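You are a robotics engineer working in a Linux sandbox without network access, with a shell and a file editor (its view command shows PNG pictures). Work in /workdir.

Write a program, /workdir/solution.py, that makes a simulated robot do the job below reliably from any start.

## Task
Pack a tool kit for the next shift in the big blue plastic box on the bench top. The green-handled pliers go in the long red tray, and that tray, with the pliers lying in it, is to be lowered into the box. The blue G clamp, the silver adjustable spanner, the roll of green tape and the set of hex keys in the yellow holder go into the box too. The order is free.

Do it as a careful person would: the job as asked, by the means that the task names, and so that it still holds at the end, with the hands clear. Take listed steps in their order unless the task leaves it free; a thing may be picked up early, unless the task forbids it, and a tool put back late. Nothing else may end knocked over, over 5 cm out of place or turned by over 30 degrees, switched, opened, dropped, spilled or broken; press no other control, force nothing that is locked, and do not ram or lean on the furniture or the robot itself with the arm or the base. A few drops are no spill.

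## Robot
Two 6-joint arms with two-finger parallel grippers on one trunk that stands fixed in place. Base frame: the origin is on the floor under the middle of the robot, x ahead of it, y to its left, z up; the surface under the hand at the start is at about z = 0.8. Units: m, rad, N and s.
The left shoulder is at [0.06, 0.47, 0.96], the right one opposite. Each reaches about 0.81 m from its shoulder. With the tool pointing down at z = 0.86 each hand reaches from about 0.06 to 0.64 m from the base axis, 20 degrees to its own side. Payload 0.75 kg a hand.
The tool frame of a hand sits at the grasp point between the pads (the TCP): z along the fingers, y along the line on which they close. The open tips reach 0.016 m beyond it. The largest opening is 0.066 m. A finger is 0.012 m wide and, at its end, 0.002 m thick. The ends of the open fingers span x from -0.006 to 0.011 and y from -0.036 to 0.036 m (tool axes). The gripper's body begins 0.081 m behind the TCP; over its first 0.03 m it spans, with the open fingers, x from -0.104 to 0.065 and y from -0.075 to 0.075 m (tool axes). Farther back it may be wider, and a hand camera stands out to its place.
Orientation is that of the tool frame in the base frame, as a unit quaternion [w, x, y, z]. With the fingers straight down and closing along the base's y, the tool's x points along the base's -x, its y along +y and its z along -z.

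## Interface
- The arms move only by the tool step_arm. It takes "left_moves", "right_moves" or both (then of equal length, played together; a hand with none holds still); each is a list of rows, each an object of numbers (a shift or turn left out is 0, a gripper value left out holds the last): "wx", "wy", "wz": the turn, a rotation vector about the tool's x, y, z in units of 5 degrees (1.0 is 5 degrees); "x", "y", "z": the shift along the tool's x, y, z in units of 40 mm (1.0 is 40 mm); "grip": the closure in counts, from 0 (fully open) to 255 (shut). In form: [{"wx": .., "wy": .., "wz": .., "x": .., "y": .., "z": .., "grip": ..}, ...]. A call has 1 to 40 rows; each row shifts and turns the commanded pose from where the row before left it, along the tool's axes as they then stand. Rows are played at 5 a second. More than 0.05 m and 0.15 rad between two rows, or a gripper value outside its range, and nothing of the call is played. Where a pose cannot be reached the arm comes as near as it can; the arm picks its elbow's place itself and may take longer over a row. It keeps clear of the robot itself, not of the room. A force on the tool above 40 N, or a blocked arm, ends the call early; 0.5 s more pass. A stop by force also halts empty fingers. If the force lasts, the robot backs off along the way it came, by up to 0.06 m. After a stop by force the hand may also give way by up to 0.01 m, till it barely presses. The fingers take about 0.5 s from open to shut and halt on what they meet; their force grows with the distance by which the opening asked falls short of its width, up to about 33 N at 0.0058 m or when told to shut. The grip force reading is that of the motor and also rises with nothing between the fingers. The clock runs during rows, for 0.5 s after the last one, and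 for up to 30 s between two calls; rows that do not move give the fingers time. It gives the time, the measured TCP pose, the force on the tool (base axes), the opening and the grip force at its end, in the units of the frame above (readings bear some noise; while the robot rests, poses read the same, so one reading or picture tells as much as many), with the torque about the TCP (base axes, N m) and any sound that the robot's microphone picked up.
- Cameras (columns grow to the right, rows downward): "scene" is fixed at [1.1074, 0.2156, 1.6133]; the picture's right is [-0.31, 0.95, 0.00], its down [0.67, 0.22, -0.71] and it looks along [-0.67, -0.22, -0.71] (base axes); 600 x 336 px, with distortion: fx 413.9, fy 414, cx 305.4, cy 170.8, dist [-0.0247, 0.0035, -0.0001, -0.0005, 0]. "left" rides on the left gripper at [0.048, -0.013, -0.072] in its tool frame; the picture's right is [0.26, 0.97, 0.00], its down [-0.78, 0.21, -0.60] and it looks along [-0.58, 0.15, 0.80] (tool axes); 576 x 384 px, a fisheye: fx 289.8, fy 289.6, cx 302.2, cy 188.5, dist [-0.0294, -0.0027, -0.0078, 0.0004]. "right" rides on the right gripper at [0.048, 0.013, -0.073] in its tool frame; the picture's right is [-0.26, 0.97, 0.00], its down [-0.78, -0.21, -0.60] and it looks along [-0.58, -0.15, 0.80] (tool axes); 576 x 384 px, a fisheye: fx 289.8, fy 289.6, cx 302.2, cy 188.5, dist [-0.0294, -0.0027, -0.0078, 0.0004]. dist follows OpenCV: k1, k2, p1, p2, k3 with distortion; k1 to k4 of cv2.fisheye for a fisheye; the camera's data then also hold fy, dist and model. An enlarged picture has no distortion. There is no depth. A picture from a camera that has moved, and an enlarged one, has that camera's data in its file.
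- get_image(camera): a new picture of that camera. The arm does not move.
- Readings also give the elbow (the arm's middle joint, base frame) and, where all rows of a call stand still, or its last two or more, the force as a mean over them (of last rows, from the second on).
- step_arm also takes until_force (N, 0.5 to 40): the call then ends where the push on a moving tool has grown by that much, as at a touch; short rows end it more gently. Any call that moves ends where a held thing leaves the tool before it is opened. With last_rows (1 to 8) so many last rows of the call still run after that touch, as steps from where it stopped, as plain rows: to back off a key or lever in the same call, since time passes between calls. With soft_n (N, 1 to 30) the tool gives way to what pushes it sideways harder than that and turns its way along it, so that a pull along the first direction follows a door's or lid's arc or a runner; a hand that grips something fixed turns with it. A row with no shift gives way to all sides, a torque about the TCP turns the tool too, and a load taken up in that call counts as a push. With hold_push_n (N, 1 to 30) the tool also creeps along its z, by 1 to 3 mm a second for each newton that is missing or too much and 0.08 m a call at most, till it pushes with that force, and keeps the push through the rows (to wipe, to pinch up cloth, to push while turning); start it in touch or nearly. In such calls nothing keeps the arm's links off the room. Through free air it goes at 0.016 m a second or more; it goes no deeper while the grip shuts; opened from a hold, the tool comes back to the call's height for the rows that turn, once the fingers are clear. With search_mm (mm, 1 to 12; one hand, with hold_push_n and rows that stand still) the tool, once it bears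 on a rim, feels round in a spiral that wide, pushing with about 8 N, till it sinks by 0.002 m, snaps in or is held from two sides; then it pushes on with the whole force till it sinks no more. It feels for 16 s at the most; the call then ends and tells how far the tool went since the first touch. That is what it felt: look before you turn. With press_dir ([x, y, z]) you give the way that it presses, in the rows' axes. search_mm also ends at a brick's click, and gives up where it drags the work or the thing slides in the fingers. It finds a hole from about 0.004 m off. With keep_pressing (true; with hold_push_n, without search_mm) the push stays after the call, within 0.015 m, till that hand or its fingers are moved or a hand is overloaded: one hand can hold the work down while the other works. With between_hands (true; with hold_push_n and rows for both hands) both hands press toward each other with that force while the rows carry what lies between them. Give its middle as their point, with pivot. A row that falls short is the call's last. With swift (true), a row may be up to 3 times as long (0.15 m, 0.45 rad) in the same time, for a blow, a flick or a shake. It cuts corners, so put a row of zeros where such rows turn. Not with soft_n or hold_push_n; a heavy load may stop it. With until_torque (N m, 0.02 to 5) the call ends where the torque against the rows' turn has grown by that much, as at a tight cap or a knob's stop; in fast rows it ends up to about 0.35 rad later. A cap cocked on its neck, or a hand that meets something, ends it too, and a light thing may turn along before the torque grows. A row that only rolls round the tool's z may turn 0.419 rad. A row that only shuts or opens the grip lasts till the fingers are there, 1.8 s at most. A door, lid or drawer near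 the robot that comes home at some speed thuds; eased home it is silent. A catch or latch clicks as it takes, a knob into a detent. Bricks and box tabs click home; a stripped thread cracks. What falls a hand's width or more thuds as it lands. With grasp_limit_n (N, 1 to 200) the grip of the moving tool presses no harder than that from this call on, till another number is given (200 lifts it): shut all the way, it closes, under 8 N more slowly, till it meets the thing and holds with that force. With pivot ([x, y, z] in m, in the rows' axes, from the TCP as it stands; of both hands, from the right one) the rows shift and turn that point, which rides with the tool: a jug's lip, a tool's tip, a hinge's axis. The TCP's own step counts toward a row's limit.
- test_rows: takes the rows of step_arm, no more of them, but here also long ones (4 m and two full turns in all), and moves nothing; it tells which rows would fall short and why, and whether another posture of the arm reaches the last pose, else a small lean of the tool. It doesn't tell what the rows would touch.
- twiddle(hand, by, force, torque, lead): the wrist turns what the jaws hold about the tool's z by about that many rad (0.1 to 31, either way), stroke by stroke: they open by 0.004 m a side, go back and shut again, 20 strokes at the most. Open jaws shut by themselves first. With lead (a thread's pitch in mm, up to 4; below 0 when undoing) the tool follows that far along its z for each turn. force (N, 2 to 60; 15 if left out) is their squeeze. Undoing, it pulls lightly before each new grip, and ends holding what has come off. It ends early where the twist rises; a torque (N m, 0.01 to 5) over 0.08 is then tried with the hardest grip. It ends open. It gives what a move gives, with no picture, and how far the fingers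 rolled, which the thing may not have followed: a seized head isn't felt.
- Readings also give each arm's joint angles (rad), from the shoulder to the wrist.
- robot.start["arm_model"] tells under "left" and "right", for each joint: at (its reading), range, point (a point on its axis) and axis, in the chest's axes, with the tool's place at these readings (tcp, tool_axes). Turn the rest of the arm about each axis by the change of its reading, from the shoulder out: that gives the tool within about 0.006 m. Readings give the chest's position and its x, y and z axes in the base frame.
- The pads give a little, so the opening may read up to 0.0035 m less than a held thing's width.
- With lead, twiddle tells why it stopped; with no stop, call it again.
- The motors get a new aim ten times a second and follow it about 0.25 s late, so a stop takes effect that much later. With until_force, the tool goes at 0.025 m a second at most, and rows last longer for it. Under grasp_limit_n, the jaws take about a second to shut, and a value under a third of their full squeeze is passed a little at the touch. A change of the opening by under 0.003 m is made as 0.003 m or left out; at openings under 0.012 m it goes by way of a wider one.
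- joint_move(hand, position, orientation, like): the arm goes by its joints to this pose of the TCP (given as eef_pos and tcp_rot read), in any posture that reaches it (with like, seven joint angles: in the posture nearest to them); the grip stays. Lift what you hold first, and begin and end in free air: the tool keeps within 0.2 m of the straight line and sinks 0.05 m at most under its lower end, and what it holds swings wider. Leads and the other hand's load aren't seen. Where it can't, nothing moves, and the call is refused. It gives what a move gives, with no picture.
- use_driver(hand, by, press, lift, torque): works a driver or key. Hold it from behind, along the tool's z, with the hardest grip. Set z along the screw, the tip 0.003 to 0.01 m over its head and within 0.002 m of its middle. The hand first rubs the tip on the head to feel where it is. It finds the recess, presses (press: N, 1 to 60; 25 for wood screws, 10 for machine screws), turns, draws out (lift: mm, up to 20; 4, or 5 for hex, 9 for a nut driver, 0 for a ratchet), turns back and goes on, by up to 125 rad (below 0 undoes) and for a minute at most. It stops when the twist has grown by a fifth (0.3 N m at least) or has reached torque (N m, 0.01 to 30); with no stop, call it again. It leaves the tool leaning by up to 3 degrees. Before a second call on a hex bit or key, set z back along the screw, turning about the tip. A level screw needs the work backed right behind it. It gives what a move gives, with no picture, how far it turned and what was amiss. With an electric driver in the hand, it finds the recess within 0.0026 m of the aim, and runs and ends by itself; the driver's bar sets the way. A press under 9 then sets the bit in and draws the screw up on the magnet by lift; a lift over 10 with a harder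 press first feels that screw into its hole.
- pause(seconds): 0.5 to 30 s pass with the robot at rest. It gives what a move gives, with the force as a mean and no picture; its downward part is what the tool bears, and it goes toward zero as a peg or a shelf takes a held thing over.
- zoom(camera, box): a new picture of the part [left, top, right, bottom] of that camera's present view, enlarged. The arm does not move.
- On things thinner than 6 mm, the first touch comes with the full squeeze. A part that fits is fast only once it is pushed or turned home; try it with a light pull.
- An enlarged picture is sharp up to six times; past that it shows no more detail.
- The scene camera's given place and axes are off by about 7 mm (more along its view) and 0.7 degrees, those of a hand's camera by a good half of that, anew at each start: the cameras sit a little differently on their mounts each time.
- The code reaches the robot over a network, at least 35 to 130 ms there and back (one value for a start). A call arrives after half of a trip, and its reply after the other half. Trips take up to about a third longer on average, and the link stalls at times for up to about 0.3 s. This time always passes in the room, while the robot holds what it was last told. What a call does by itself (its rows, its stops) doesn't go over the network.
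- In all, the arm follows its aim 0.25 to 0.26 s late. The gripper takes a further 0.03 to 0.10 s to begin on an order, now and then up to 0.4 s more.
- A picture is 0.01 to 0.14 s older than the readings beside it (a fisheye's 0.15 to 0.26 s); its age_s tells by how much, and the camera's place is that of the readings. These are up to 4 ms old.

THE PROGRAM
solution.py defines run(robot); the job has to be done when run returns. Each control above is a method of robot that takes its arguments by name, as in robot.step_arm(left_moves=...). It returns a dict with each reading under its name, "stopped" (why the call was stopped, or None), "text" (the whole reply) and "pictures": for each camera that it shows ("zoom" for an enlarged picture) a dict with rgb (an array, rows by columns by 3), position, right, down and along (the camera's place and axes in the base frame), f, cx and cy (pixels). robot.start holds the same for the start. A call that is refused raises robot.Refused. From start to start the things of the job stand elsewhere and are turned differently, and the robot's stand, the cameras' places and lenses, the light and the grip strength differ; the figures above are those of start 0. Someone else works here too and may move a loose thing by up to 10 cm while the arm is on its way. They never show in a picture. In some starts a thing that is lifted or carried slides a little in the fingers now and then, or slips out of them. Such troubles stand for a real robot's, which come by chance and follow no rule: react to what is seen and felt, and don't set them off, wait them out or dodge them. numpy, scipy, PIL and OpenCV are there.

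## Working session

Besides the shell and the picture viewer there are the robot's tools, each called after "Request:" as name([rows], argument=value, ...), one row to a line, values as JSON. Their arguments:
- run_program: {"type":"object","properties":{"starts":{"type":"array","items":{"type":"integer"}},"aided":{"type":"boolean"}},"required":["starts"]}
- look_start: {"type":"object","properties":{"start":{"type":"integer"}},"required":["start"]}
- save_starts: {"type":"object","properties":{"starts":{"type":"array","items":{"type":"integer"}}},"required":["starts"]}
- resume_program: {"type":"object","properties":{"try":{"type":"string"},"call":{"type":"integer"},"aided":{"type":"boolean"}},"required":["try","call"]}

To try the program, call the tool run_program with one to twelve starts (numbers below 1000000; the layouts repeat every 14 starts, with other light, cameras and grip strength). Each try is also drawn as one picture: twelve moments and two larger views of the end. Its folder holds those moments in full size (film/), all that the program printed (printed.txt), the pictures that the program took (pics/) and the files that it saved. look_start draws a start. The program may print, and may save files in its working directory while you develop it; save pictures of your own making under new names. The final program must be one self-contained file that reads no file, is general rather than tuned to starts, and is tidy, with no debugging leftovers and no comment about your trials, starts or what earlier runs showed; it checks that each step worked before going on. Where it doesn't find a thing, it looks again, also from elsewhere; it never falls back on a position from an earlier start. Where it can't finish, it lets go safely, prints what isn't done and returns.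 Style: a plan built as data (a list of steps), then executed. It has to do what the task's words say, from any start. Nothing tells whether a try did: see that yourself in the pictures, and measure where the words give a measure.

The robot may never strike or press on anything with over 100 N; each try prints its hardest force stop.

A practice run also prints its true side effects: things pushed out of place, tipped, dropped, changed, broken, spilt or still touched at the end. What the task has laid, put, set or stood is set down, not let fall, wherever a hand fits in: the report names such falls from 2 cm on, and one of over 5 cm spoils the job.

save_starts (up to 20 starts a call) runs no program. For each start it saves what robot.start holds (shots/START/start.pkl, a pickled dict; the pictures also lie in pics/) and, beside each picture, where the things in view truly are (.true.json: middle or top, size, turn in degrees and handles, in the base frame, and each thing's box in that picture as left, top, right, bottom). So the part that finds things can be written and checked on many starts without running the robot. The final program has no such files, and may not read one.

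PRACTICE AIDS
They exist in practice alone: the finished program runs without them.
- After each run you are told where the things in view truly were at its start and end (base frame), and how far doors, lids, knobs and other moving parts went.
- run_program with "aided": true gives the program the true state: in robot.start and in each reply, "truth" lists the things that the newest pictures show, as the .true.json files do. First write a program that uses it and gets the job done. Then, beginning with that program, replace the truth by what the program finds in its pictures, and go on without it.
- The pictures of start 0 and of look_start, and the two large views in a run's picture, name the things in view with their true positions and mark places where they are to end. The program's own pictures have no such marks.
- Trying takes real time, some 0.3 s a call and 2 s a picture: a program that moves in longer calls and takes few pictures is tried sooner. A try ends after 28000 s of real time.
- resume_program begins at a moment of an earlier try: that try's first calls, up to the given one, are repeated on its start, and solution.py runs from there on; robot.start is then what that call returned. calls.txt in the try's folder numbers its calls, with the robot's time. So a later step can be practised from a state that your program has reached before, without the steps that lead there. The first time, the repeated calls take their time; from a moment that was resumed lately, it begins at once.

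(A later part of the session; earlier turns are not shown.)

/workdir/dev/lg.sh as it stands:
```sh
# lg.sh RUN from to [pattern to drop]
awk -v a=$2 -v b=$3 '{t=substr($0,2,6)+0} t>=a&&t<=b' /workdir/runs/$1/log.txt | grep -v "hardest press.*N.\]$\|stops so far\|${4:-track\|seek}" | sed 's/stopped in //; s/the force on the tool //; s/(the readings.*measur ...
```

View /workdir/runs/020_start13/film.png

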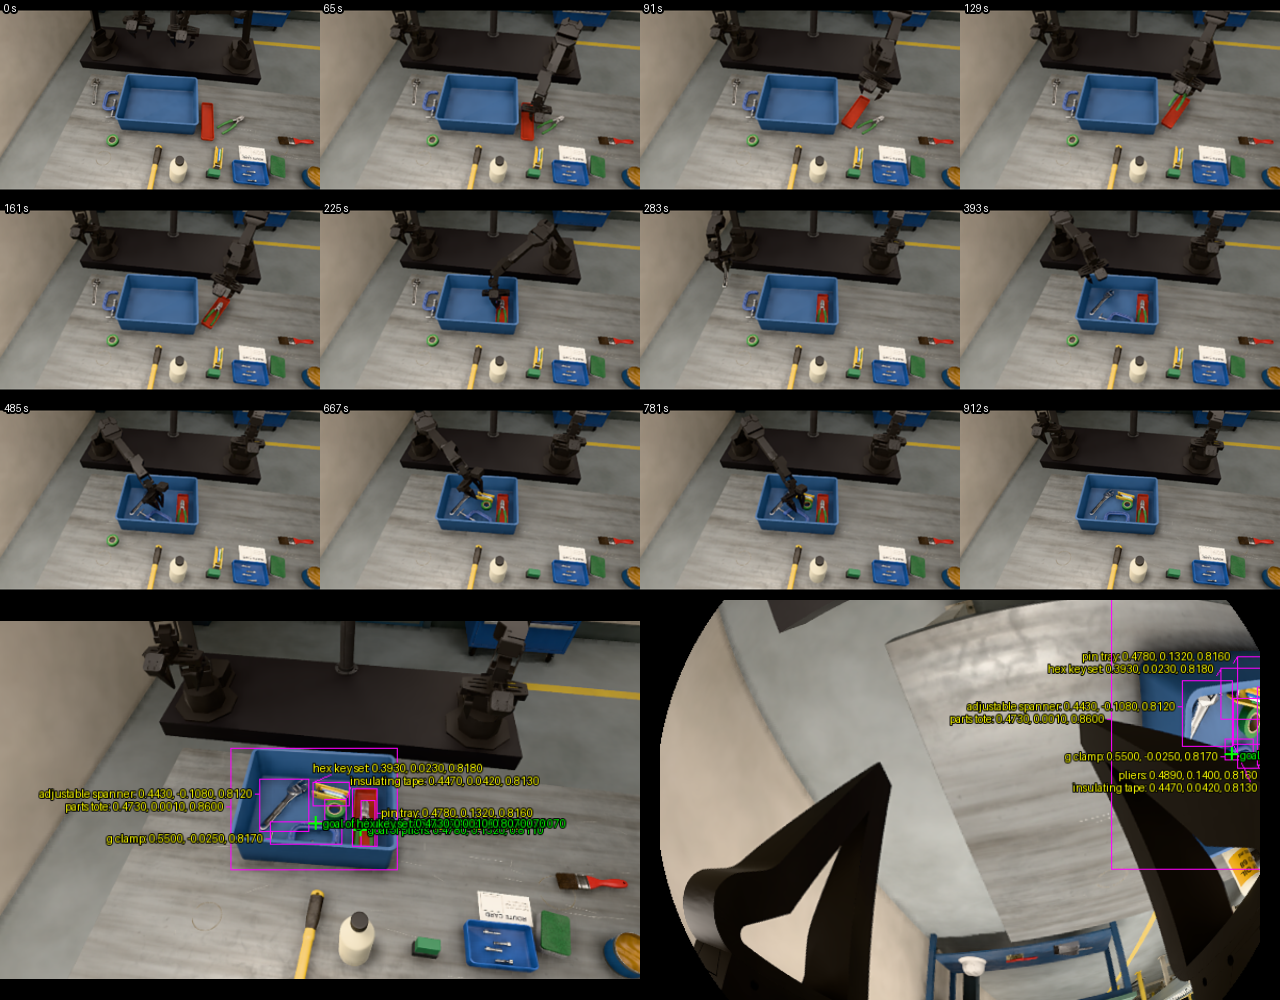

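```bash
cd /workdir/dev; sh lg.sh 020_start13 376 436 "track box\|track tray\|track pliers\|track tape\|track hex\|TEXT" | sed 's/; the comm.*measured one//' | cut -c1-190 | head -60; sh lg.sh 020_start13 855 895 "track\|TEXT" | cut -c1-170
```

```text
[ 376.7]    #260 r3 F [-16 -20   1] w 18.3 -> (542.1 -54.3 887.3 | 6.5 -37.6 yaw -8.8) miss [ 4.1  3.3 17.5] 1.7 L541 b-0.7/-12.7
[ 377.8]    #261 r3 F [5 5 7] w 18.8 -> (542.1 -54.3 887.3 | 6.5 -37.6 yaw -8.8) miss [ 3.2  3.3 13. ] 1.8 L540 b-0.7/-12.7
[ 379.0]    #262 r3 F [2 1 3] w 18.8 -> (542.1 -54.3 887.3 | 6.5 -37.6 yaw -8.8) miss [ 2.8  2.3 12. ] 1.8 L539 b0.7/-11.3
[ 380.4]    #263 r4 F [-1 -4  6] w 18.6 -> (544.2 -52.5 880.2 | 7.7 -38.3 yaw -9.3) miss [ 2.5  3.5 15.6] 1.7 L538 b-2.1/-14.1
[ 382.4] TROUBLE the clamp slipped out of the fingers
[ 385.0]    #265 r10 F [ -1   0 -10] w 0.0 -> (547.0 -49.7 978.0 | 9.1 -39.2 yaw -9.4) miss [-0.9  0.6  9.9] 0.8 L557 b12.7/0.7
[ 386.4]    #266 r2 F [10 11 -3] w 65.9 grip 0 gf 0.0
[ 386.4] FIND clamp cpu 66
[ 389.3]    #267 r12 F [-18 -18  -8] w 65.9 -> (447.6 -121.2 993.0 | 0.0 0.0 yaw 42.1) miss [ 1.4 -0.3  1.5] 0.7 L561 b-0.4/-12.6
[ 390.4]   v57 right track clamp 0.89/1.00 ok (557.2 -2.8 805.8 | -0.1 0.1 yaw 77.1) err [ 3.2 -2.8  1.8] yaw 0.1
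[ 390.4]   v57 right track spanner 0.78/0.91 ok (444.4 -108.1 804.9 | -0.4 -0.2 yaw 154.7) err [2.4 0.9 0.9] yaw -0.3
[ 390.4] CHOSE clamp 0 (72.0 -24.0 5.0 | 0.0 0.0 yaw 75.0) L 558
[ 390.4] PICK clamp right cost 2.49 hand (9.0 40.7 20.3 | -6.8 -38.1 yaw -2.8) armerr [ 1.7  1.7 -4.5] [ 4.9 -0.3  2.8]
[ 393.1]    #270 r2 F [-2 -3  3] w 46.1 grip 77 gf 0.0
[ 395.9]    #271 r11 F [-18 -16  -3] w 46.1 -> (506.5 3.0 978.0 | -6.9 -38.0 yaw 74.4) miss [-2.8 -0.1 -3. ] 0.6 L559 b-0.2/-12.2
[ 395.9]   v58 scene track clamp 0.97/0.65 ok (558.2 -2.6 805.6 | -0.1 0.1 yaw 77.0) err [ 4.2 -2.6  1.6] yaw 0.0
[ 395.9]   v58 scene track spanner 0.66/0.52 FAIL (444.7 -108.1 805.0 | -0.4 -0.2 yaw 154.7) err [2.7 0.9 1. ] yaw -0.3
[ 397.4]   v59 right track clamp 0.96/0.39 ok (558.1 -2.7 805.6 | -0.2 0.1 yaw 77.3) err [ 4.1 -2.7  1.6] yaw 0.3
[ 399.0]    #275 r3 F [-18 -18  -3] w 46.1 -> (511.6 6.6 978.0 | -7.1 -38.0 yaw 74.6) miss [ 1.4 -0.8  0.6] 0.3 L561 b-0.2/-12.2
[ 400.4]    #276 r4 F [5 3 7] w 46.1 -> (514.2 7.3 959.9 | -6.9 -37.9 yaw 74.6) miss [-0.5 -0.3 -0.2] 0.2 L557 b0.0/-12.0
[ 401.8]    #277 r4 F [3 3 6] w 46.1 -> (515.4 8.8 941.2 | -6.9 -37.9 yaw 74.6) miss [0.3 1.  1. ] 0.4 L556 b0.0/-11.9
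[ 403.1]    #278 r4 F [1 1 7] w 46.1 -> (516.6 10.2 922.5 | -6.9 -37.9 yaw 74.6) miss [1.  0.1 0.9] 0.4 L553 b0.1/-11.9
[ 404.5]    #279 r4 F [3 3 6] w 46.1 -> (517.8 11.7 903.8 | -7.0 -38.0 yaw 74.6) miss [-0.4  1.   0.2] 0.4 L550 b0.1/-11.9
[ 405.9]    #280 r4 F [4 3 7] w 46.1 -> (519.0 13.2 885.1 | -7.0 -38.0 yaw 74.6) miss [-2.8  0.9 -0.3] 0.5 L549 b-0.1/-12.1
[ 407.3]    #281 r4 F [3 4 6] w 46.1 -> (520.1 14.7 866.4 | -7.1 -38.0 yaw 74.6) miss [ 0.2 -0.6  0.8] 0.4 L548 b0.1/-11.8
[ 408.3]   v60 right track clamp 0.94/0.69 ok (558.8 -0.7 805.7 | -0.6 0.3 yaw 77.5) err [ 4.8 -0.7  1.7] yaw 0.5
[ 410.1]    #284 r3 F [2 0 5] w 46.1 -> (520.6 16.6 856.2 | -7.4 -37.9 yaw 74.9) miss [ 1.3 -0.3  0.3] 0.3 L548 b0.2/-11.8
[ 411.5]    #285 r4 F [3 2 5] w 46.1 -> (521.3 16.5 842.9 | -7.5 -37.9 yaw 75.1) miss [ 1.4 -0.5  0.9] 0.4 L547 b-0.2/-12.2
[ 412.9]    #286 r4 F [4 3 5] w 46.1 -> (520.6 16.6 829.2 | -7.4 -37.9 yaw 74.9) miss [-0.2 -0.3 -0.6] 0.2 L545 b0.3/-11.7
[ 414.1]    #287 r2 F [3 2 6] w 34.0 grip 122 gf 0.0
[ 415.2]    #288 r3 F [-11 -10   4] w 34.0 -> (520.9 17.1 824.6 | -7.4 -37.9 yaw 74.9) miss [0.1 2.  1.5] 0.4 L548 b0.0/-11.9
[ 416.4]    #289 r3 F [12  9  9] w 34.2 -> (520.9 17.1 821.6 | -7.4 -37.9 yaw 74.9) miss [1.9 1.9 3.8] 0.6 L547 b-2.8/-14.8
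[ 417.6]    #290 r3 F [-1 -2  8] w 33.7 -> (520.9 17.1 818.6 | -7.4 -37.9 yaw 74.9) miss [1.7 1.9 6.7] 1.3 L546 b-6.2/-18.2
[ 417.6]   FLOOR dz -0.7 b -6.2
[ 419.0]    #291 r4 F [ 7  8 -8] w 34.0 -> (520.9 17.1 825.6 | -7.4 -37.9 yaw 74.9) miss [-0.3 -0.4 -0.3] 0.6 L546 b13.5/1.6
[ 420.1]    #292 r2 F [ 8  6 -2] w 21.4 grip 255 gf 27.7
[ 422.3]    #293 r8 F [  8   7 -19] w 20.4 -> (520.7 16.7 865.7 | -7.9 -37.6 yaw 75.6) miss [ -2.6  -3.3 -18.4] 2.1 L548 b23.7/11.7
[ 423.4]   v61 held 0.36/0.56 in hand (-19.7 -38.6 -16.5 | 8.7 37.5 yaw 2.1) world (555.8 -4.6 827.1 | 0.8 1.6 yaw 77.0)
[ 423.4] LAY
[ 423.4] CHOSE clamp 1 (84.0 -24.0 5.0 | 0.0 0.0 yaw 75.0) L 559
[ 425.5]    #296 r11 F [5 4 0] w 20.4 STOP row 3: passed its limit at 40 N  -> (507.7 3.1 978.0 | -6.5 -36.2 yaw 74.7) miss [   9.     8.6 -130.5] 1.0 L549 b6.5/-5.5
[ 425.5] TROUBLE the right arm was stopped: row 3: passed its limit at 40 N 
[ 426.8]    #297 r12 F [-1 -1  2] w 20.4 STOP row 4: passed its limit at 40 N  -> (505.0 0.5 978.9 | -6.0 -35.3 yaw 74.6) miss [   8.8    8.3 -130.3] 1.1 L548 b3.6/-8.3
[ 426.8] TROUBLE the right arm was stopped: row 4: passed its limit at 40 N 
[ 428.1]    #298 r4 F [1 1 5] w 20.6 -> (513.8 8.8 833.9 | -5.5 -34.4 yaw 74.7) miss [ 2.5  2.9 13.6] 1.5 L547 b0.9/-11.0
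[ 429.7]    #299 r5 F [2 4 8] w 20.7 -> (513.8 8.8 819.2 | -5.5 -34.4 yaw 74.7) miss [ 4.2  6.5 21.3] 2.9 L547 b-3.6/-15.5
[ 430.9]    #300 r2 F [-1  1  4] w 25.8 grip 156 gf 0.3
[ 433.1]    #301 r8 F [-2 -1 -9] w 25.8 -> (518.0 15.3 880.5 | -7.1 -36.8 yaw 75.3) miss [ 0.6  0.3 -0.1] 0.4 L552 b12.4/0.5
[ 434.1]   v62 right track clamp 0.93/0.57 ok (553.9 -3.5 805.6 | -2.3 0.5 yaw 71.4) err [ 6.9 -0.5  1.6] yaw 1.4
[ 855.8]    #607 r2 F [16 26  0] w 21.7 grip 255 gf 28.0
[ 858.0]    #608 r8 F [  1   0 -15] w 20.9 -> (490.2 -53.7 865.0 | 7.3 -28.3 yaw -36.2) miss [-2.4 -1.3 -9.1] 1.1 L571 b19.2/7.4
[ 859.1]   v115 held 0.48/0.40 in hand (-1.7 34.3 -26.3 | 24.8 8.4 yaw 88.5) world (517.8 -30.8 836.6 | -3.0 1.4 yaw 52.1)
[ 859.1] LAY
[ 859.1] CHOSE clamp 1 (72.0 -36.0 5.0 | 0.0 0.0 yaw 90.0) L 581
[ 860.8]    #611 r15 F [-1 -2  0] w 20.9 STOP row 3: passed its limit at 40 N  -> (464.8 -87.4 978.0 | 6.2 -28.0 yaw -35.8) miss [  21.8   29.9 -120.3] 0.7 L570 b5.2/-6.7
[ 862.3]    #612 r21 F [2 3 1] w 20.9 STOP row 5: passed its limit at 40 N  -> (464.8 -87.4 978.0 | 6.2 -28.0 yaw -35.8) miss [  19.7   27.  -120. ] 1.6 L568 b4.7/-7.1
[ 864.0]    #613 r29 F [6 9 1] w 20.9 STOP row 6: passed its limit at 40 N  -> (464.8 -87.4 978.0 | 6.2 -28.0 yaw -35.8) miss [  17.2   23.6 -118. ] 2.4 L567 b5.9/-6.0
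[ 872.0]    #614 r37 F [  3   3 -14] w 20.9 -> (464.8 -87.4 978.0 | 6.2 -28.0 yaw -35.8) miss [0.1 0.6 1.8] 0.5 L561 b19.1/7.0
[ 876.1]    #615 r18 F [-27 -24 -13] w 20.9 -> (545.1 -68.9 978.0 | 7.8 -24.8 yaw 5.3) miss [0.4 2.  9. ] 1.3 L585 b3.9/-8.0
[ 877.5]   v117 held 0.55/0.39 in hand (-1.7 34.3 -26.3 | 24.8 8.4 yaw 88.5) world (551.0 -28.5 968.0 | -1.1 -0.6 yaw 93.8)
[ 879.8]    #619 r3 F [-21 -20 -11] w 20.9 -> (545.1 -68.9 978.0 | 7.8 -24.8 yaw 5.3) miss [-0.5 -0.3  3.2] 0.4 L585 b3.8/-8.1
[ 881.3]    #620 r7 F [-12 -10  -7] w 20.9 STOP row 5: passed its limit at 40 N  -> (544.7 -69.2 960.2 | 7.6 -24.9 yaw 5.6) miss [ 1.3 -0.8  8.9] 0.6 L580 b5.5/-6.5
[ 882.7]    #621 r4 F [6 5 3] w 20.9 -> (544.7 -69.2 960.2 | 7.6 -24.9 yaw 5.6) miss [2.2 0.5 4. ] 0.7 L579 b5.4/-6.5
[ 884.6]    #622 r7 F [6 5 2] w 20.9 -> (544.8 -69.1 939.2 | 7.7 -24.9 yaw 5.5) miss [ 1.9 -0.5  1. ] 0.7 L572 b5.0/-6.9
[ 886.2]    #623 r5 F [7 7 1] w 20.9 -> (544.9 -69.0 918.2 | 7.7 -24.8 yaw 5.4) miss [-1.3  1.1 -1.3] 0.3 L565 b4.8/-7.1
[ 887.6]    #624 r4 F [3 3 2] w 20.9 -> (545.0 -69.0 897.3 | 7.8 -24.8 yaw 5.4) miss [0.5 1.6 6.6] 0.6 L563 b4.2/-7.7
[ 889.2]    #625 r5 F [-5 -5  1] w 20.9 -> (545.1 -68.9 876.3 | 7.8 -24.8 yaw 5.3) miss [3.  0.8 2. ] 0.7 L560 b4.3/-7.6
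[ 890.2]   v118 held 0.52/0.39 in hand (-1.7 34.3 -26.3 | 24.8 8.4 yaw 88.5) world (553.1 -30.4 857.8 | -0.2 0.4 yaw 94.0)
[ 892.3]    #628 r4 F [4 4 0] w 20.9 STOP row 4: passed its limit at 40 N  -> (545.1 -68.9 877.9 | 7.8 -24.8 yaw 5.3) miss [ 0.5 -3.3 -9.7] 0.8 L557 b20.2/8.3
[ 893.5]    #629 r3 F [ 5  5 -2] w 20.9 -> (545.1 -68.9 877.9 | 7.8 -24.8 yaw 5.3) miss [ 3.  -0.7 -2.1] 0.2 L559 b8.7/-3.2
[ 894.8]    #630 r4 F [-9 -9 -2] w 20.9 -> (547.1 -69.3 858.6 | 7.7 -24.8 yaw 5.4) miss [ 0.6 -0.   5.5] 0.8 L555 b4.1/-7.8
```

```bash
cd /workdir/dev; sh lg.sh 020_start9 305 372 "track box\|track tray\|track pliers\|track tape\|track hex\|track clamp" | cut -c1-190 | head -70
```

```text
[ 306.1]    #201 r2 F [-9 -3  0] w 20.9 grip 255 gf 29.0
[ 308.3]    #202 r8 F [  2   1 -16] w 20.9 -> (303.4 -368.5 859.0 | -0.4 -17.6 yaw -1.8) miss [-0.6 -1.  -2.5] 0.5 L227 b19.1/2.4
[ 309.4]   v44 held 0.86/0.50 in hand (0.4 1.4 -21.5 | -0.9 -17.7 yaw 179.4) world (310.0 -368.4 836.5 | -0.7 -0.4 yaw 177.6)
[ 309.4] LAY
[ 309.4] CHOSE spanner 1 (-24.0 72.0 5.0 | 0.0 0.0 yaw 60.0) L 513
[ 313.7]    TEXT ['row 5: the held thing left the tool; the commanded pose is now the measured one']
[ 313.7] TROUBLE the spanner slipped out of the fingers
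[ 315.8]    #206 r7 F [  2   3 -11] w 0.0 -> (302.2 -368.9 978.0 | -0.6 -17.8 yaw -2.0) miss [-1.2 -1.3 -0.2] 0.2 L293 b16.0/-0.9
[ 317.2]    #207 r2 F [  1   2 -10] w 65.8 grip 0 gf 0.1
[ 317.2] FIND spanner cpu 57
[ 319.2]    #208 r7 F [-11  -2  -6] w 65.8 -> (263.6 -386.7 993.0 | 0.0 0.0 yaw 22.2) miss [0.1 0.  0.6] 0.2 L320 b-1.6/-17.9
[ 320.4]   v45 right track spanner 0.80/1.00 ok (307.3 -374.6 800.0 | 0.0 -0.0 yaw 176.4) err [-5.7  2.4 -0. ] yaw -1.6
[ 320.4] CHOSE spanner 6 (-60.0 72.0 5.0 | 0.0 0.0 yaw 60.0) L 532
[ 320.4] PICK spanner right cost 1.20 hand (6.9 1.0 18.7 | 0.0 -18.0 yaw 180.0) armerr [-4.3 -0.8  2.6] [-3.2  3.5 -1.2]
[ 325.7]    #211 r2 F [-3 -1  1] w 51.9 grip 54 gf 0.1
[ 327.8]    #212 r7 F [-1 -2  7] w 51.9 -> (300.7 -375.1 978.0 | -0.0 -18.0 yaw -3.4) miss [0.4 1.3 2.5] 0.1 L295 b-0.0/-16.8
[ 327.8]   v46 scene track spanner 0.86/1.00 ok (307.3 -375.1 800.0 | -0.0 -0.0 yaw 176.9) err [-5.7  1.9 -0. ] yaw -1.1
[ 329.3]   v47 right track spanner 0.87/0.46 ok (307.9 -375.0 800.0 | 0.0 -0.0 yaw 176.9) err [-5.1  2.   0. ] yaw -1.1
[ 331.1]    #216 r3 F [ 0 -2  7] w 51.9 -> (301.2 -372.4 973.2 | -1.0 -18.2 yaw -3.5) miss [ 0.3  0.4 -0.8] 0.1 L288 b-1.4/-18.3
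[ 332.4]    #217 r3 F [-1  1  7] w 51.9 -> (301.1 -372.6 965.6 | -0.9 -18.2 yaw -3.4) miss [-0.2 -0.4  1.2] 0.4 L283 b-1.4/-18.3
[ 333.6]    #218 r3 F [ 0 -2  8] w 51.9 -> (301.1 -372.8 957.9 | -0.9 -18.1 yaw -3.4) miss [-0.4 -0.2  0. ] 0.1 L277 b-1.6/-18.5
[ 334.8]    #219 r3 F [0 0 8] w 51.9 -> (301.1 -373.0 950.3 | -0.8 -18.1 yaw -3.4) miss [ 0.4  0.3 -0.3] 0.2 L272 b-2.1/-19.0
[ 336.1]    #220 r3 F [0 2 8] w 51.9 -> (301.1 -373.3 942.7 | -0.7 -18.1 yaw -3.4) miss [ 0.1 -0.3 -0.3] 0.3 L267 b-1.5/-18.4
[ 337.3]    #221 r3 F [0 0 8] w 51.9 -> (301.1 -373.5 935.0 | -0.7 -18.1 yaw -3.3) miss [-1.1 -0.  -1. ] 0.3 L261 b-1.7/-18.6
[ 338.6]    #222 r3 F [0 1 8] w 51.9 -> (301.1 -373.7 927.4 | -0.6 -18.1 yaw -3.3) miss [ 0.3 -0.2  0.5] 0.3 L258 b-1.5/-18.4
[ 339.8]    #223 r3 F [0 0 8] w 51.9 -> (301.1 -373.9 919.8 | -0.5 -18.1 yaw -3.3) miss [ 0.1 -0.8 -0.5] 0.3 L252 b-1.5/-18.5
[ 341.0]    #224 r3 F [ 0 -1  9] w 51.9 -> (301.1 -374.1 912.1 | -0.5 -18.1 yaw -3.3) miss [0.1 0.2 0.6] 0.2 L248 b-1.7/-18.7
[ 342.3]    #225 r3 F [0 3 9] w 51.9 -> (301.1 -374.3 904.5 | -0.4 -18.1 yaw -3.3) miss [-0.1  0.4 -0.3] 0.3 L243 b-1.9/-18.8
[ 343.5]    #226 r3 F [-2  0  7] w 51.9 -> (301.1 -374.5 896.9 | -0.3 -18.0 yaw -3.2) miss [-0.7 -0.2  0.2] 0.1 L238 b-1.5/-18.5
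[ 344.8]    #227 r3 F [2 2 7] w 51.9 -> (301.1 -374.7 889.2 | -0.3 -18.0 yaw -3.2) miss [ 0.4 -0.6  0.1] 0.3 L236 b-1.1/-18.0
[ 346.0]    #228 r3 F [1 0 9] w 51.9 -> (301.0 -375.0 881.6 | -0.2 -18.0 yaw -3.2) miss [0.4 0.7 0.8] 0.2 L231 b-1.9/-18.8
[ 347.3]    #229 r3 F [0 1 9] w 51.9 -> (301.0 -375.2 874.0 | -0.1 -18.0 yaw -3.2) miss [ 0.5 -0.4 -1.3] 0.1 L227 b-1.5/-18.4
[ 348.6]    #230 r3 F [ 1  0 10] w 51.9 -> (301.0 -375.4 866.3 | -0.1 -18.0 yaw -3.2) miss [-0.2 -0.6  0.5] 0.1 L224 b-1.8/-18.8
[ 349.8]    #231 r3 F [ 2 -1  8] w 51.9 -> (301.0 -375.6 858.7 | -0.0 -18.0 yaw -3.1) miss [0.5 0.4 0.9] 0.2 L221 b-2.1/-19.0
[ 350.9]   v48 right track spanner 0.92/0.65 ok (308.8 -374.9 800.0 | -0.0 0.0 yaw 176.9) err [-4.2  2.1  0. ] yaw -1.1
[ 352.6]    #234 r3 F [2 0 9] w 51.9 -> (301.9 -375.5 848.7 | 0.0 -18.0 yaw -3.1) miss [-0.2 -0.2 -1.1] 0.3 L215 b-1.6/-18.5
[ 353.8]    #235 r3 F [2 1 9] w 51.9 -> (301.8 -375.7 841.1 | 0.2 -18.0 yaw -3.2) miss [-0.3 -0.   0.5] 0.2 L212 b-2.2/-19.2
[ 355.1]    #236 r3 F [2 0 9] w 51.9 -> (301.8 -375.6 834.7 | 0.1 -18.0 yaw -3.1) miss [0.2 0.  0.5] 0.2 L211 b-1.6/-18.6
[ 356.3]    #237 r3 F [2 0 8] w 51.9 -> (301.9 -375.6 828.2 | 0.1 -18.0 yaw -3.1) miss [ 0.1  0.5 -0.6] 0.4 L209 b-2.1/-19.0
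[ 357.6]    #238 r3 F [1 3 8] w 51.9 -> (301.9 -375.5 821.7 | 0.0 -18.0 yaw -3.1) miss [-0.2 -0.6  0.9] 0.4 L208 b-1.2/-18.2
[ 358.8]    #239 r2 F [-2  0  9] w 29.0 grip 143 gf 0.1
[ 360.0]    #240 r3 F [-7  0  5] w 28.7 STOP row 3: passed its limit at 48 N  -> (301.9 -375.5 817.7 | 0.0 -18.0 yaw -3.1) miss [-0.7 -0.9  4.1] 0.3 L207 b-28.9/-45.9
[ 360.0] TROUBLE the right arm was stopped: row 3: passed its limit at 48 N 
[ 363.4]    #241 r14 F [  2   2 -10] w 29.0 -> (301.3 -376.4 978.0 | 0.1 -18.0 yaw -3.4) miss [ 1.   0.1 12.4] 3.4 L287 b16.8/-0.6
[ 364.6]    #242 r2 F [  4   0 -10] w 65.8 grip 0 gf 0.1
[ 364.6] FIND spanner cpu 62
[ 366.7]    #243 r7 F [-11  -2  -6] w 65.8 -> (265.4 -391.5 993.0 | 0.0 0.0 yaw 20.9) miss [-0.3  1.  -0.1] 0.2 L316 b-1.5/-17.9
[ 367.9]   v49 right track spanner 0.83/1.00 ok (308.8 -374.8 800.0 | 0.0 0.0 yaw 176.4) err [-4.2  2.2 -0. ] yaw -1.6
[ 367.9] CHOSE spanner 0 (24.0 72.0 5.0 | 0.0 0.0 yaw 60.0) L 551
[ 367.9] PICK spanner right cost 0.00 hand (3.0 1.0 17.0 | 0.0 0.0 yaw 180.0) armerr [-4.4 -0.5  2.6] [-3.2  4.   0.2]
```

```bash
cd /workdir/runs/020_start9; sed -n '238,241p' calls.txt | cut -c1-600; grep -n "^\[ 360.0\]" log.txt | cut -c1-400; cd /workdir/dev; for r in ../runs/019_* ../runs/020_*; do grep -h "FLOOR" -B1 $r/log.txt | grep -v "^--" | paste - - | sed 's/.*miss//' ; done | awk '{print}' | sed 's/.* L\([0-9]*\) .*FLOOR/\1/' | sort -n | head -24 | tr '\n' ';'; grep -h "hardest" ../runs/020_start9/log.txt | head -3 | cut -c1-300
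```

```text
238 357.6 s step_arm
239 358.8 s step_arm
240 360.0 s step_arm
241 363.4 s step_arm
349:[ 360.0]    #240 r3 F [-7  0  5] w 28.7 STOP stopped in row 3 (right hand): the force on the tool passed its limit at 48 N (the readings are from after the stop); the commanded pose is now the measured one -> (301.9 -375.5 817.7 | 0.0 -18.0 yaw -3.1) miss [-0.7 -0.9  4.1] 0.3 L207 b-28.9/-45.9
350:[ 360.0] TROUBLE the right arm was stopped: stopped in row 3 (right hand): the force on the tool passed its limit at 48 N (the readings are from after the stop); the commanded pose is now the measured one
[ 234.7]    #151 r2 F [ 4 -2  9] w 30.1 grip 143 gf 2.3	[ 234.7]   FLOOR dz -4.3 b -3.1;[ 292.5]    #196 r2 F [-7 -2 11] w 30.0 grip 143 gf 3.8	[ 292.5]   FLOOR dz -4.3 b -7.2;210 dz -2.8 b -14.5;239 dz -0.3 b -17.1;262 dz -0.1 b -16.1;268 dz -1.6 b -10.6;269 dz -0.5 b -5.4;270 dz 0.1 b -21.1;272 dz -4.6 b -11.5;277 dz -0.7 b -15.7;282 dz -1.5 b -14.6;282 dz -3.6 b -13.3;288 dz 0.8 b -10.8;289 dz -2.1 b -9.4;298 dz -1.0 b -13.5;298 dz -4.6 b -9.3;299 dz -0.9 b -16.1;299 dz -2.8 b -9.1;306 dz -1.2 b -9.5;312 dz 1.8 b -19.0;316 dz -0.4 b -8.1;317 dz -0.0 b -14.9;320 dz -3.2 b -5.1;321 dz 1.5 b -8.9;
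```

```bash
cd /workdir/dev; sh lg.sh 020_start13 345 383 "track\|TEXT" | cut -c1-170; sh lg.sh 020_start8 300 320 "track" | cut -c1-170;  sh lg.sh 020_start11 372 392 "track" | cut -c1-170
```

```text
[ 345.6]    #241 r2 F [7 2 0] w 22.0 grip 255 gf 27.6
[ 347.8]    #242 r8 F [ 10   2 -14] w 20.9 -> (526.9 -294.4 859.3 | 6.3 -38.2 yaw 100.0) miss [ 1.2 -3.3 -1.1] 1.2 L512 b18.3/6.1
[ 348.9]   v53 held 0.26/0.43 in hand (-2.9 36.0 -26.6 | 37.2 8.1 yaw 87.6) world (488.3 -292.3 838.8 | 0.1 1.2 yaw -172.2)
[ 348.9] LAY
[ 348.9] CHOSE clamp 1 (84.0 -24.0 5.0 | 0.0 0.0 yaw 75.0) L 556
[ 352.4]    #245 r10 F [  0   1 -15] w 20.9 -> (528.2 -297.8 978.0 | 5.2 -37.4 yaw 100.6) miss [ 1.9  0.6 -1.7] 0.6 L538 b17.2/5.1
[ 359.2]    #246 r31 F [-18 -23  -9] w 20.9 -> (542.0 -54.4 978.0 | 6.5 -37.6 yaw -8.9) miss [1.1 0.6 8. ] 0.6 L562 b3.8/-8.2
[ 360.7]   v55 held 0.35/0.49 in hand (-2.9 36.0 -26.6 | 37.2 8.1 yaw 87.6) world (561.3 -16.9 967.5 | -0.4 -0.3 yaw 79.2)
[ 363.1]    #250 r3 F [3 3 3] w 20.9 -> (542.0 -54.4 978.0 | 6.5 -37.6 yaw -8.8) miss [0.9 1.2 4.4] 0.6 L561 b4.1/-7.9
[ 364.5]    #251 r4 F [3 4 2] w 20.9 -> (542.8 -53.4 964.5 | 6.6 -38.1 yaw -8.8) miss [ 0.9 -1.   2.1] 0.8 L556 b4.1/-7.9
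[ 366.1]    #252 r5 F [2 4 4] w 20.9 -> (542.6 -53.6 946.6 | 6.6 -38.0 yaw -8.8) miss [0.5 1.4 0.8] 0.3 L552 b4.3/-7.7
[ 367.5]    #253 r4 F [2 4 2] w 20.9 -> (542.5 -53.8 928.7 | 6.6 -37.9 yaw -8.8) miss [0.8 0.3 0.2] 0.5 L547 b4.0/-8.0
[ 368.8]    #254 r4 F [1 1 1] w 20.9 -> (542.3 -54.0 910.8 | 6.5 -37.8 yaw -8.8) miss [ 2.  -1.1  0.6] 0.4 L543 b3.6/-8.4
[ 370.2]    #255 r4 F [2 2 2] w 20.9 -> (542.2 -54.2 892.9 | 6.5 -37.7 yaw -8.8) miss [1.8 0.1 4.9] 0.6 L541 b3.8/-8.2
[ 371.8]    #256 r5 F [2 3 6] w 20.0 -> (542.0 -54.4 875.0 | 6.5 -37.6 yaw -8.8) miss [ 3.   3.  12.4] 1.7 L540 b-1.2/-13.2
[ 372.9]   v56 held 0.35/0.43 in hand (-2.9 36.0 -26.6 | 37.2 8.1 yaw 87.6) world (564.0 -15.1 869.1 | -0.9 -1.4 yaw 78.4)
[ 375.5]    #259 r4 F [18 20 -8] w 19.2 -> (542.1 -54.3 887.3 | 6.5 -37.6 yaw -8.8) miss [ 0.6  2.  11.7] 1.7 L537 b16.8/4.8
[ 376.7]    #260 r3 F [-16 -20   1] w 18.3 -> (542.1 -54.3 887.3 | 6.5 -37.6 yaw -8.8) miss [ 4.1  3.3 17.5] 1.7 L541 b-0.7/-12.7
[ 377.8]    #261 r3 F [5 5 7] w 18.8 -> (542.1 -54.3 887.3 | 6.5 -37.6 yaw -8.8) miss [ 3.2  3.3 13. ] 1.8 L540 b-0.7/-12.7
[ 379.0]    #262 r3 F [2 1 3] w 18.8 -> (542.1 -54.3 887.3 | 6.5 -37.6 yaw -8.8) miss [ 2.8  2.3 12. ] 1.8 L539 b0.7/-11.3
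[ 380.4]    #263 r4 F [-1 -4  6] w 18.6 -> (544.2 -52.5 880.2 | 7.7 -38.3 yaw -9.3) miss [ 2.5  3.5 15.6] 1.7 L538 b-2.1/-14.1
[ 382.4] TROUBLE the clamp slipped out of the fingers
[ 301.6]    #198 r3 F [6 0 4] w 49.9 -> (574.1 -312.0 848.9 | -0.2 -38.5 yaw 67.3) miss [-0.7  1.9  1. ] 0.4 L463 b0.5/-12.0
[ 302.8]    #199 r3 F [4 1 5] w 49.9 -> (574.1 -312.0 848.9 | -0.2 -38.5 yaw 67.3) miss [-0.5 -0.  -0.4] 0.3 L463 b0.2/-12.2
[ 304.1]    #200 r4 F [5 0 5] w 49.9 -> (573.8 -312.0 835.2 | -0.2 -38.5 yaw 67.4) miss [ 0.7  0.2 -0.4] 0.2 L462 b0.3/-12.2
[ 305.5]    #201 r4 F [3 0 4] w 49.9 -> (574.1 -312.0 821.9 | -0.2 -38.5 yaw 67.3) miss [-0.3 -0.2  0.5] 0.3 L462 b0.3/-12.2
[ 306.6]    #202 r2 F [ 5 -1  5] w 32.0 grip 133 gf 0.1
[ 307.8]    #203 r3 F [-16  -1   5] w 32.0 -> (574.1 -312.0 817.9 | -0.2 -38.5 yaw 67.3) miss [-0.2 -0.3  1. ] 0.2 L461 b-0.4/-12.9
[ 308.9]    #204 r3 F [-17  -2   9] w 32.3 -> (574.1 -312.0 814.9 | -0.2 -38.5 yaw 67.3) miss [1.4 0.1 3.3] 0.4 L462 b-3.3/-15.8
[ 308.9]   FLOOR dz -0.3 b -3.3
[ 310.1]    #205 r3 F [17  1 -8] w 32.0 -> (574.1 -312.0 818.9 | -0.2 -38.5 yaw 67.3) miss [ 1.6 -0.2  2.4] 0.8 L461 b12.3/-0.2
[ 311.3]    #206 r3 F [-14   0   4] w 32.0 -> (574.1 -312.0 818.9 | -0.2 -38.5 yaw 67.3) miss [-0.8  0.8 -0.7] 0.3 L462 b0.2/-12.2
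[ 312.4]    #207 r2 F [-16  -1   5] w 22.4 grip 255 gf 20.7
[ 314.6]    #208 r8 F [ -2   2 -12] w 21.1 -> (573.2 -310.9 858.2 | 0.3 -38.4 yaw 66.8) miss [-3.3 -1.3 -8.5] 1.1 L463 b16.7/4.2
[ 315.6]   v48 held 0.48/0.43 in hand (-3.1 34.7 -20.5 | 38.0 0.2 yaw 90.5) world (541.9 -289.2 832.4 | 0.1 -0.4 yaw 157.6)
[ 315.6] LAY
[ 315.6] CHOSE clamp 1 (-12.0 -120.0 5.0 | 0.0 0.0 yaw 0.0) L 561
[ 319.4]    TEXT ['row 8: the held thing left the tool; the commanded pose is now the measured one']
[ 319.4] TROUBLE the clamp slipped out of the fingers
[ 373.2]    #231 r4 F [1 0 6] w 50.0 -> (353.5 -363.1 858.5 | -7.4 31.1 yaw -83.5) miss [ 0.8 -0.2 -1.1] 0.2 L336 b0.5/-13.4
[ 376.0]    #234 r3 F [0 0 5] w 50.0 -> (354.9 -364.4 848.5 | -7.4 31.1 yaw -84.4) miss [-0.6 -0.   1. ] 0.2 L335 b-0.1/-14.0
[ 377.2]    #235 r3 F [-2  0  4] w 50.0 -> (354.5 -364.4 840.2 | -7.3 31.2 yaw -84.4) miss [-0.  -0.3 -1.3] 0.4 L334 b0.1/-13.7
[ 378.4]    #236 r3 F [4 0 5] w 50.0 -> (354.7 -364.4 830.9 | -7.3 31.2 yaw -84.4) miss [ 1.5 -0.3  0.4] 0.1 L334 b-0.3/-14.1
[ 379.6]    #237 r3 F [4 0 6] w 50.0 -> (354.9 -364.4 821.5 | -7.4 31.1 yaw -84.4) miss [-0.2  0.5  1.1] 0.6 L331 b0.0/-13.9
[ 380.9]    #238 r2 F [0 0 5] w 32.0 grip 133 gf 0.1
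[ 382.1]    #239 r3 F [-12   0   7] w 31.9 -> (354.7 -363.7 816.5 | -7.4 31.1 yaw -84.4) miss [1.1 0.9 0.9] 0.5 L331 b-3.3/-17.2
[ 383.3]    #240 r3 F [-7  0 13] w 31.7 -> (354.7 -363.7 813.5 | -7.4 31.1 yaw -84.4) miss [1.7 1.1 2.9] 0.9 L332 b-9.1/-22.9
[ 383.3]   FLOOR dz 0.1 b -9.1
[ 384.5]    #241 r3 F [13  0 -6] w 32.0 -> (354.7 -363.7 817.5 | -7.4 31.1 yaw -84.4) miss [ 0.4 -0.3 -0.4] 0.6 L331 b11.9/-1.9
[ 385.7]    #242 r2 F [12  0  0] w 22.1 grip 255 gf 32.5
[ 388.0]    #243 r8 F [ -1   2 -16] w 21.8 -> (354.7 -364.4 857.2 | -7.2 30.3 yaw -84.5) miss [-0.8 -0.6  0.8] 0.3 L335 b19.1/5.2
[ 389.1]   v52 held 1.00/0.37 in hand (5.5 37.0 -12.0 | -34.4 -7.3 yaw 91.3) world (389.0 -359.2 841.0 | -3.9 -1.1 yaw 6.8)
[ 389.1] LAY
[ 389.1] CHOSE clamp 1 (-12.0 -120.0 5.0 | 0.0 0.0 yaw 180.0) L 541
[ 391.8]    TEXT ['row 6: the held thing left the tool; the commanded pose is now the measured one']
[ 391.8] TROUBLE the clamp slipped out of the fingers
```

```bash
cd /workdir/runs; python - <<'E'
import cv2,numpy as np
ims=[cv2.imread(p) for p in ['020_start13/ov/053.jpg','020_start13/ov/055.jpg','020_start13/ov/056.jpg','020_start8/ov/048.jpg']]
cv2.imwrite('/workdir/dev/t.png',np.vstack([np.hstack(ims[:2]),np.hstack(ims[2:])]))
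E
grep -h "held" 019_*/log.txt 020_*/log.txt | wc -l; for r in 019_* 020_*; do awk -v r=$r '/PICK/{n=$0; sub(/.*PICK /,"",n); split(n,a," "); name=a[1]; h=n; sub(/.*hand /,"",h); sub(/armerr.*/,"",h); if(name=="clamp") printf "\n%s %s:", r, h} /held/&&name=="clamp"{s=$0; sub(/.*held /,"",s); split(s,b," "); printf " %s",b[1]} /TROUBLE the clamp/{printf " TROUBLE"}' $r/log.txt; done
```

```text
369

019_start1 (-36.0 1.0 17.1 | -0.0 10.0 yaw -90.0) : 0.78/0.40 0.91/0.55 0.75/0.41 0.74/0.39
019_start10 (-34.3 1.0 20.1 | 6.8 -38.1 yaw 92.8) : 0.92/0.34 0.87/0.33 0.81/0.34 0.77/0.34
019_start3 (-37.7 11.0 20.1 | 6.8 -38.1 yaw -87.2) : 0.33/0.46 0.68/0.58 0.32/0.50 0.56/0.71
019_start4 (-36.0 1.0 18.5 | 0.0 -38.0 yaw 90.0) : 0.42/0.68 0.46/0.44 0.42/0.69 0.74/0.64
019_start5 (-36.0 1.0 17.1 | -0.0 10.0 yaw -90.0) : 0.89/0.64 0.43/0.45 0.63/0.60 0.93/0.56
019_start6 (-36.0 1.0 17.1 | -0.0 10.0 yaw -90.0) : 0.98/0.72 0.73/0.62 0.75/0.61 0.85/0.58
020_start0 (11.6 39.0 18.9 | 0.0 -25.0 yaw 0.0) : 0.90/0.52 0.85/0.52 0.83/0.52 0.93/0.51
020_start11 (-34.3 -2.8 17.4 | -7.1 32.1 yaw -87.7) : 1.00/0.37 thing TROUBLE
020_start11 (-36.0 6.9 18.7 | 0.0 -18.0 yaw -90.0) : 0.89/0.52 0.80/0.52 0.84/0.53 0.82/0.52
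020_start12 (10.2 39.0 18.8 | 0.0 -32.0 yaw 0.0) : 0.90/0.64 0.86/0.64 0.81/0.64 0.87/0.64
020_start13 (-37.7 11.0 20.1 | 6.8 -38.1 yaw -87.2) : 0.26/0.43 0.35/0.49 0.35/0.43 thing TROUBLE
020_start13 (9.0 40.7 20.3 | -6.8 -38.1 yaw -2.8) : 0.36/0.56
020_start13 (9.0 40.7 20.3 | -6.8 -38.1 yaw -2.8) : 0.33/0.75
020_start13 (9.0 39.0 18.5 | 0.0 -38.0 yaw 0.0) : 0.75/0.58
020_start13 (9.0 40.7 20.3 | -6.8 -38.1 yaw -2.8) : 0.46/0.58
020_start13 (9.0 40.7 20.3 | -6.8 -38.1 yaw -2.8) : 0.38/0.66
020_start13 (-37.7 8.3 20.7 | 7.5 -25.1 yaw -88.2) : 0.48/0.40 0.55/0.39 0.52/0.39 0.66/0.49
020_start2 (-36.0 1.0 18.5 | 0.0 -38.0 yaw 90.0) : 0.90/0.40 0.88/0.40 0.83/0.41 0.86/0.40
020_start7 (14.9 39.0 18.7 | 0.0 -18.0 yaw 180.0) : 0.96/0.26 0.72/0.26 0.82/0.26 0.89/0.26
020_start8 (-36.0 11.0 18.5 | -0.0 -38.0 yaw -90.0) : 0.48/0.43 thing TROUBLE
020_start8 (5.1 39.0 15.6 | -0.0 32.0 yaw 180.0) : 0.99/0.28 0.88/0.31 0.87/0.30 0.90/0.29
020_start9 (-36.0 13.8 16.3 | -0.0 25.0 yaw 90.0) : 0.72/0.47 0.50/0.44 0.65/0.31 0.85/0.42
```

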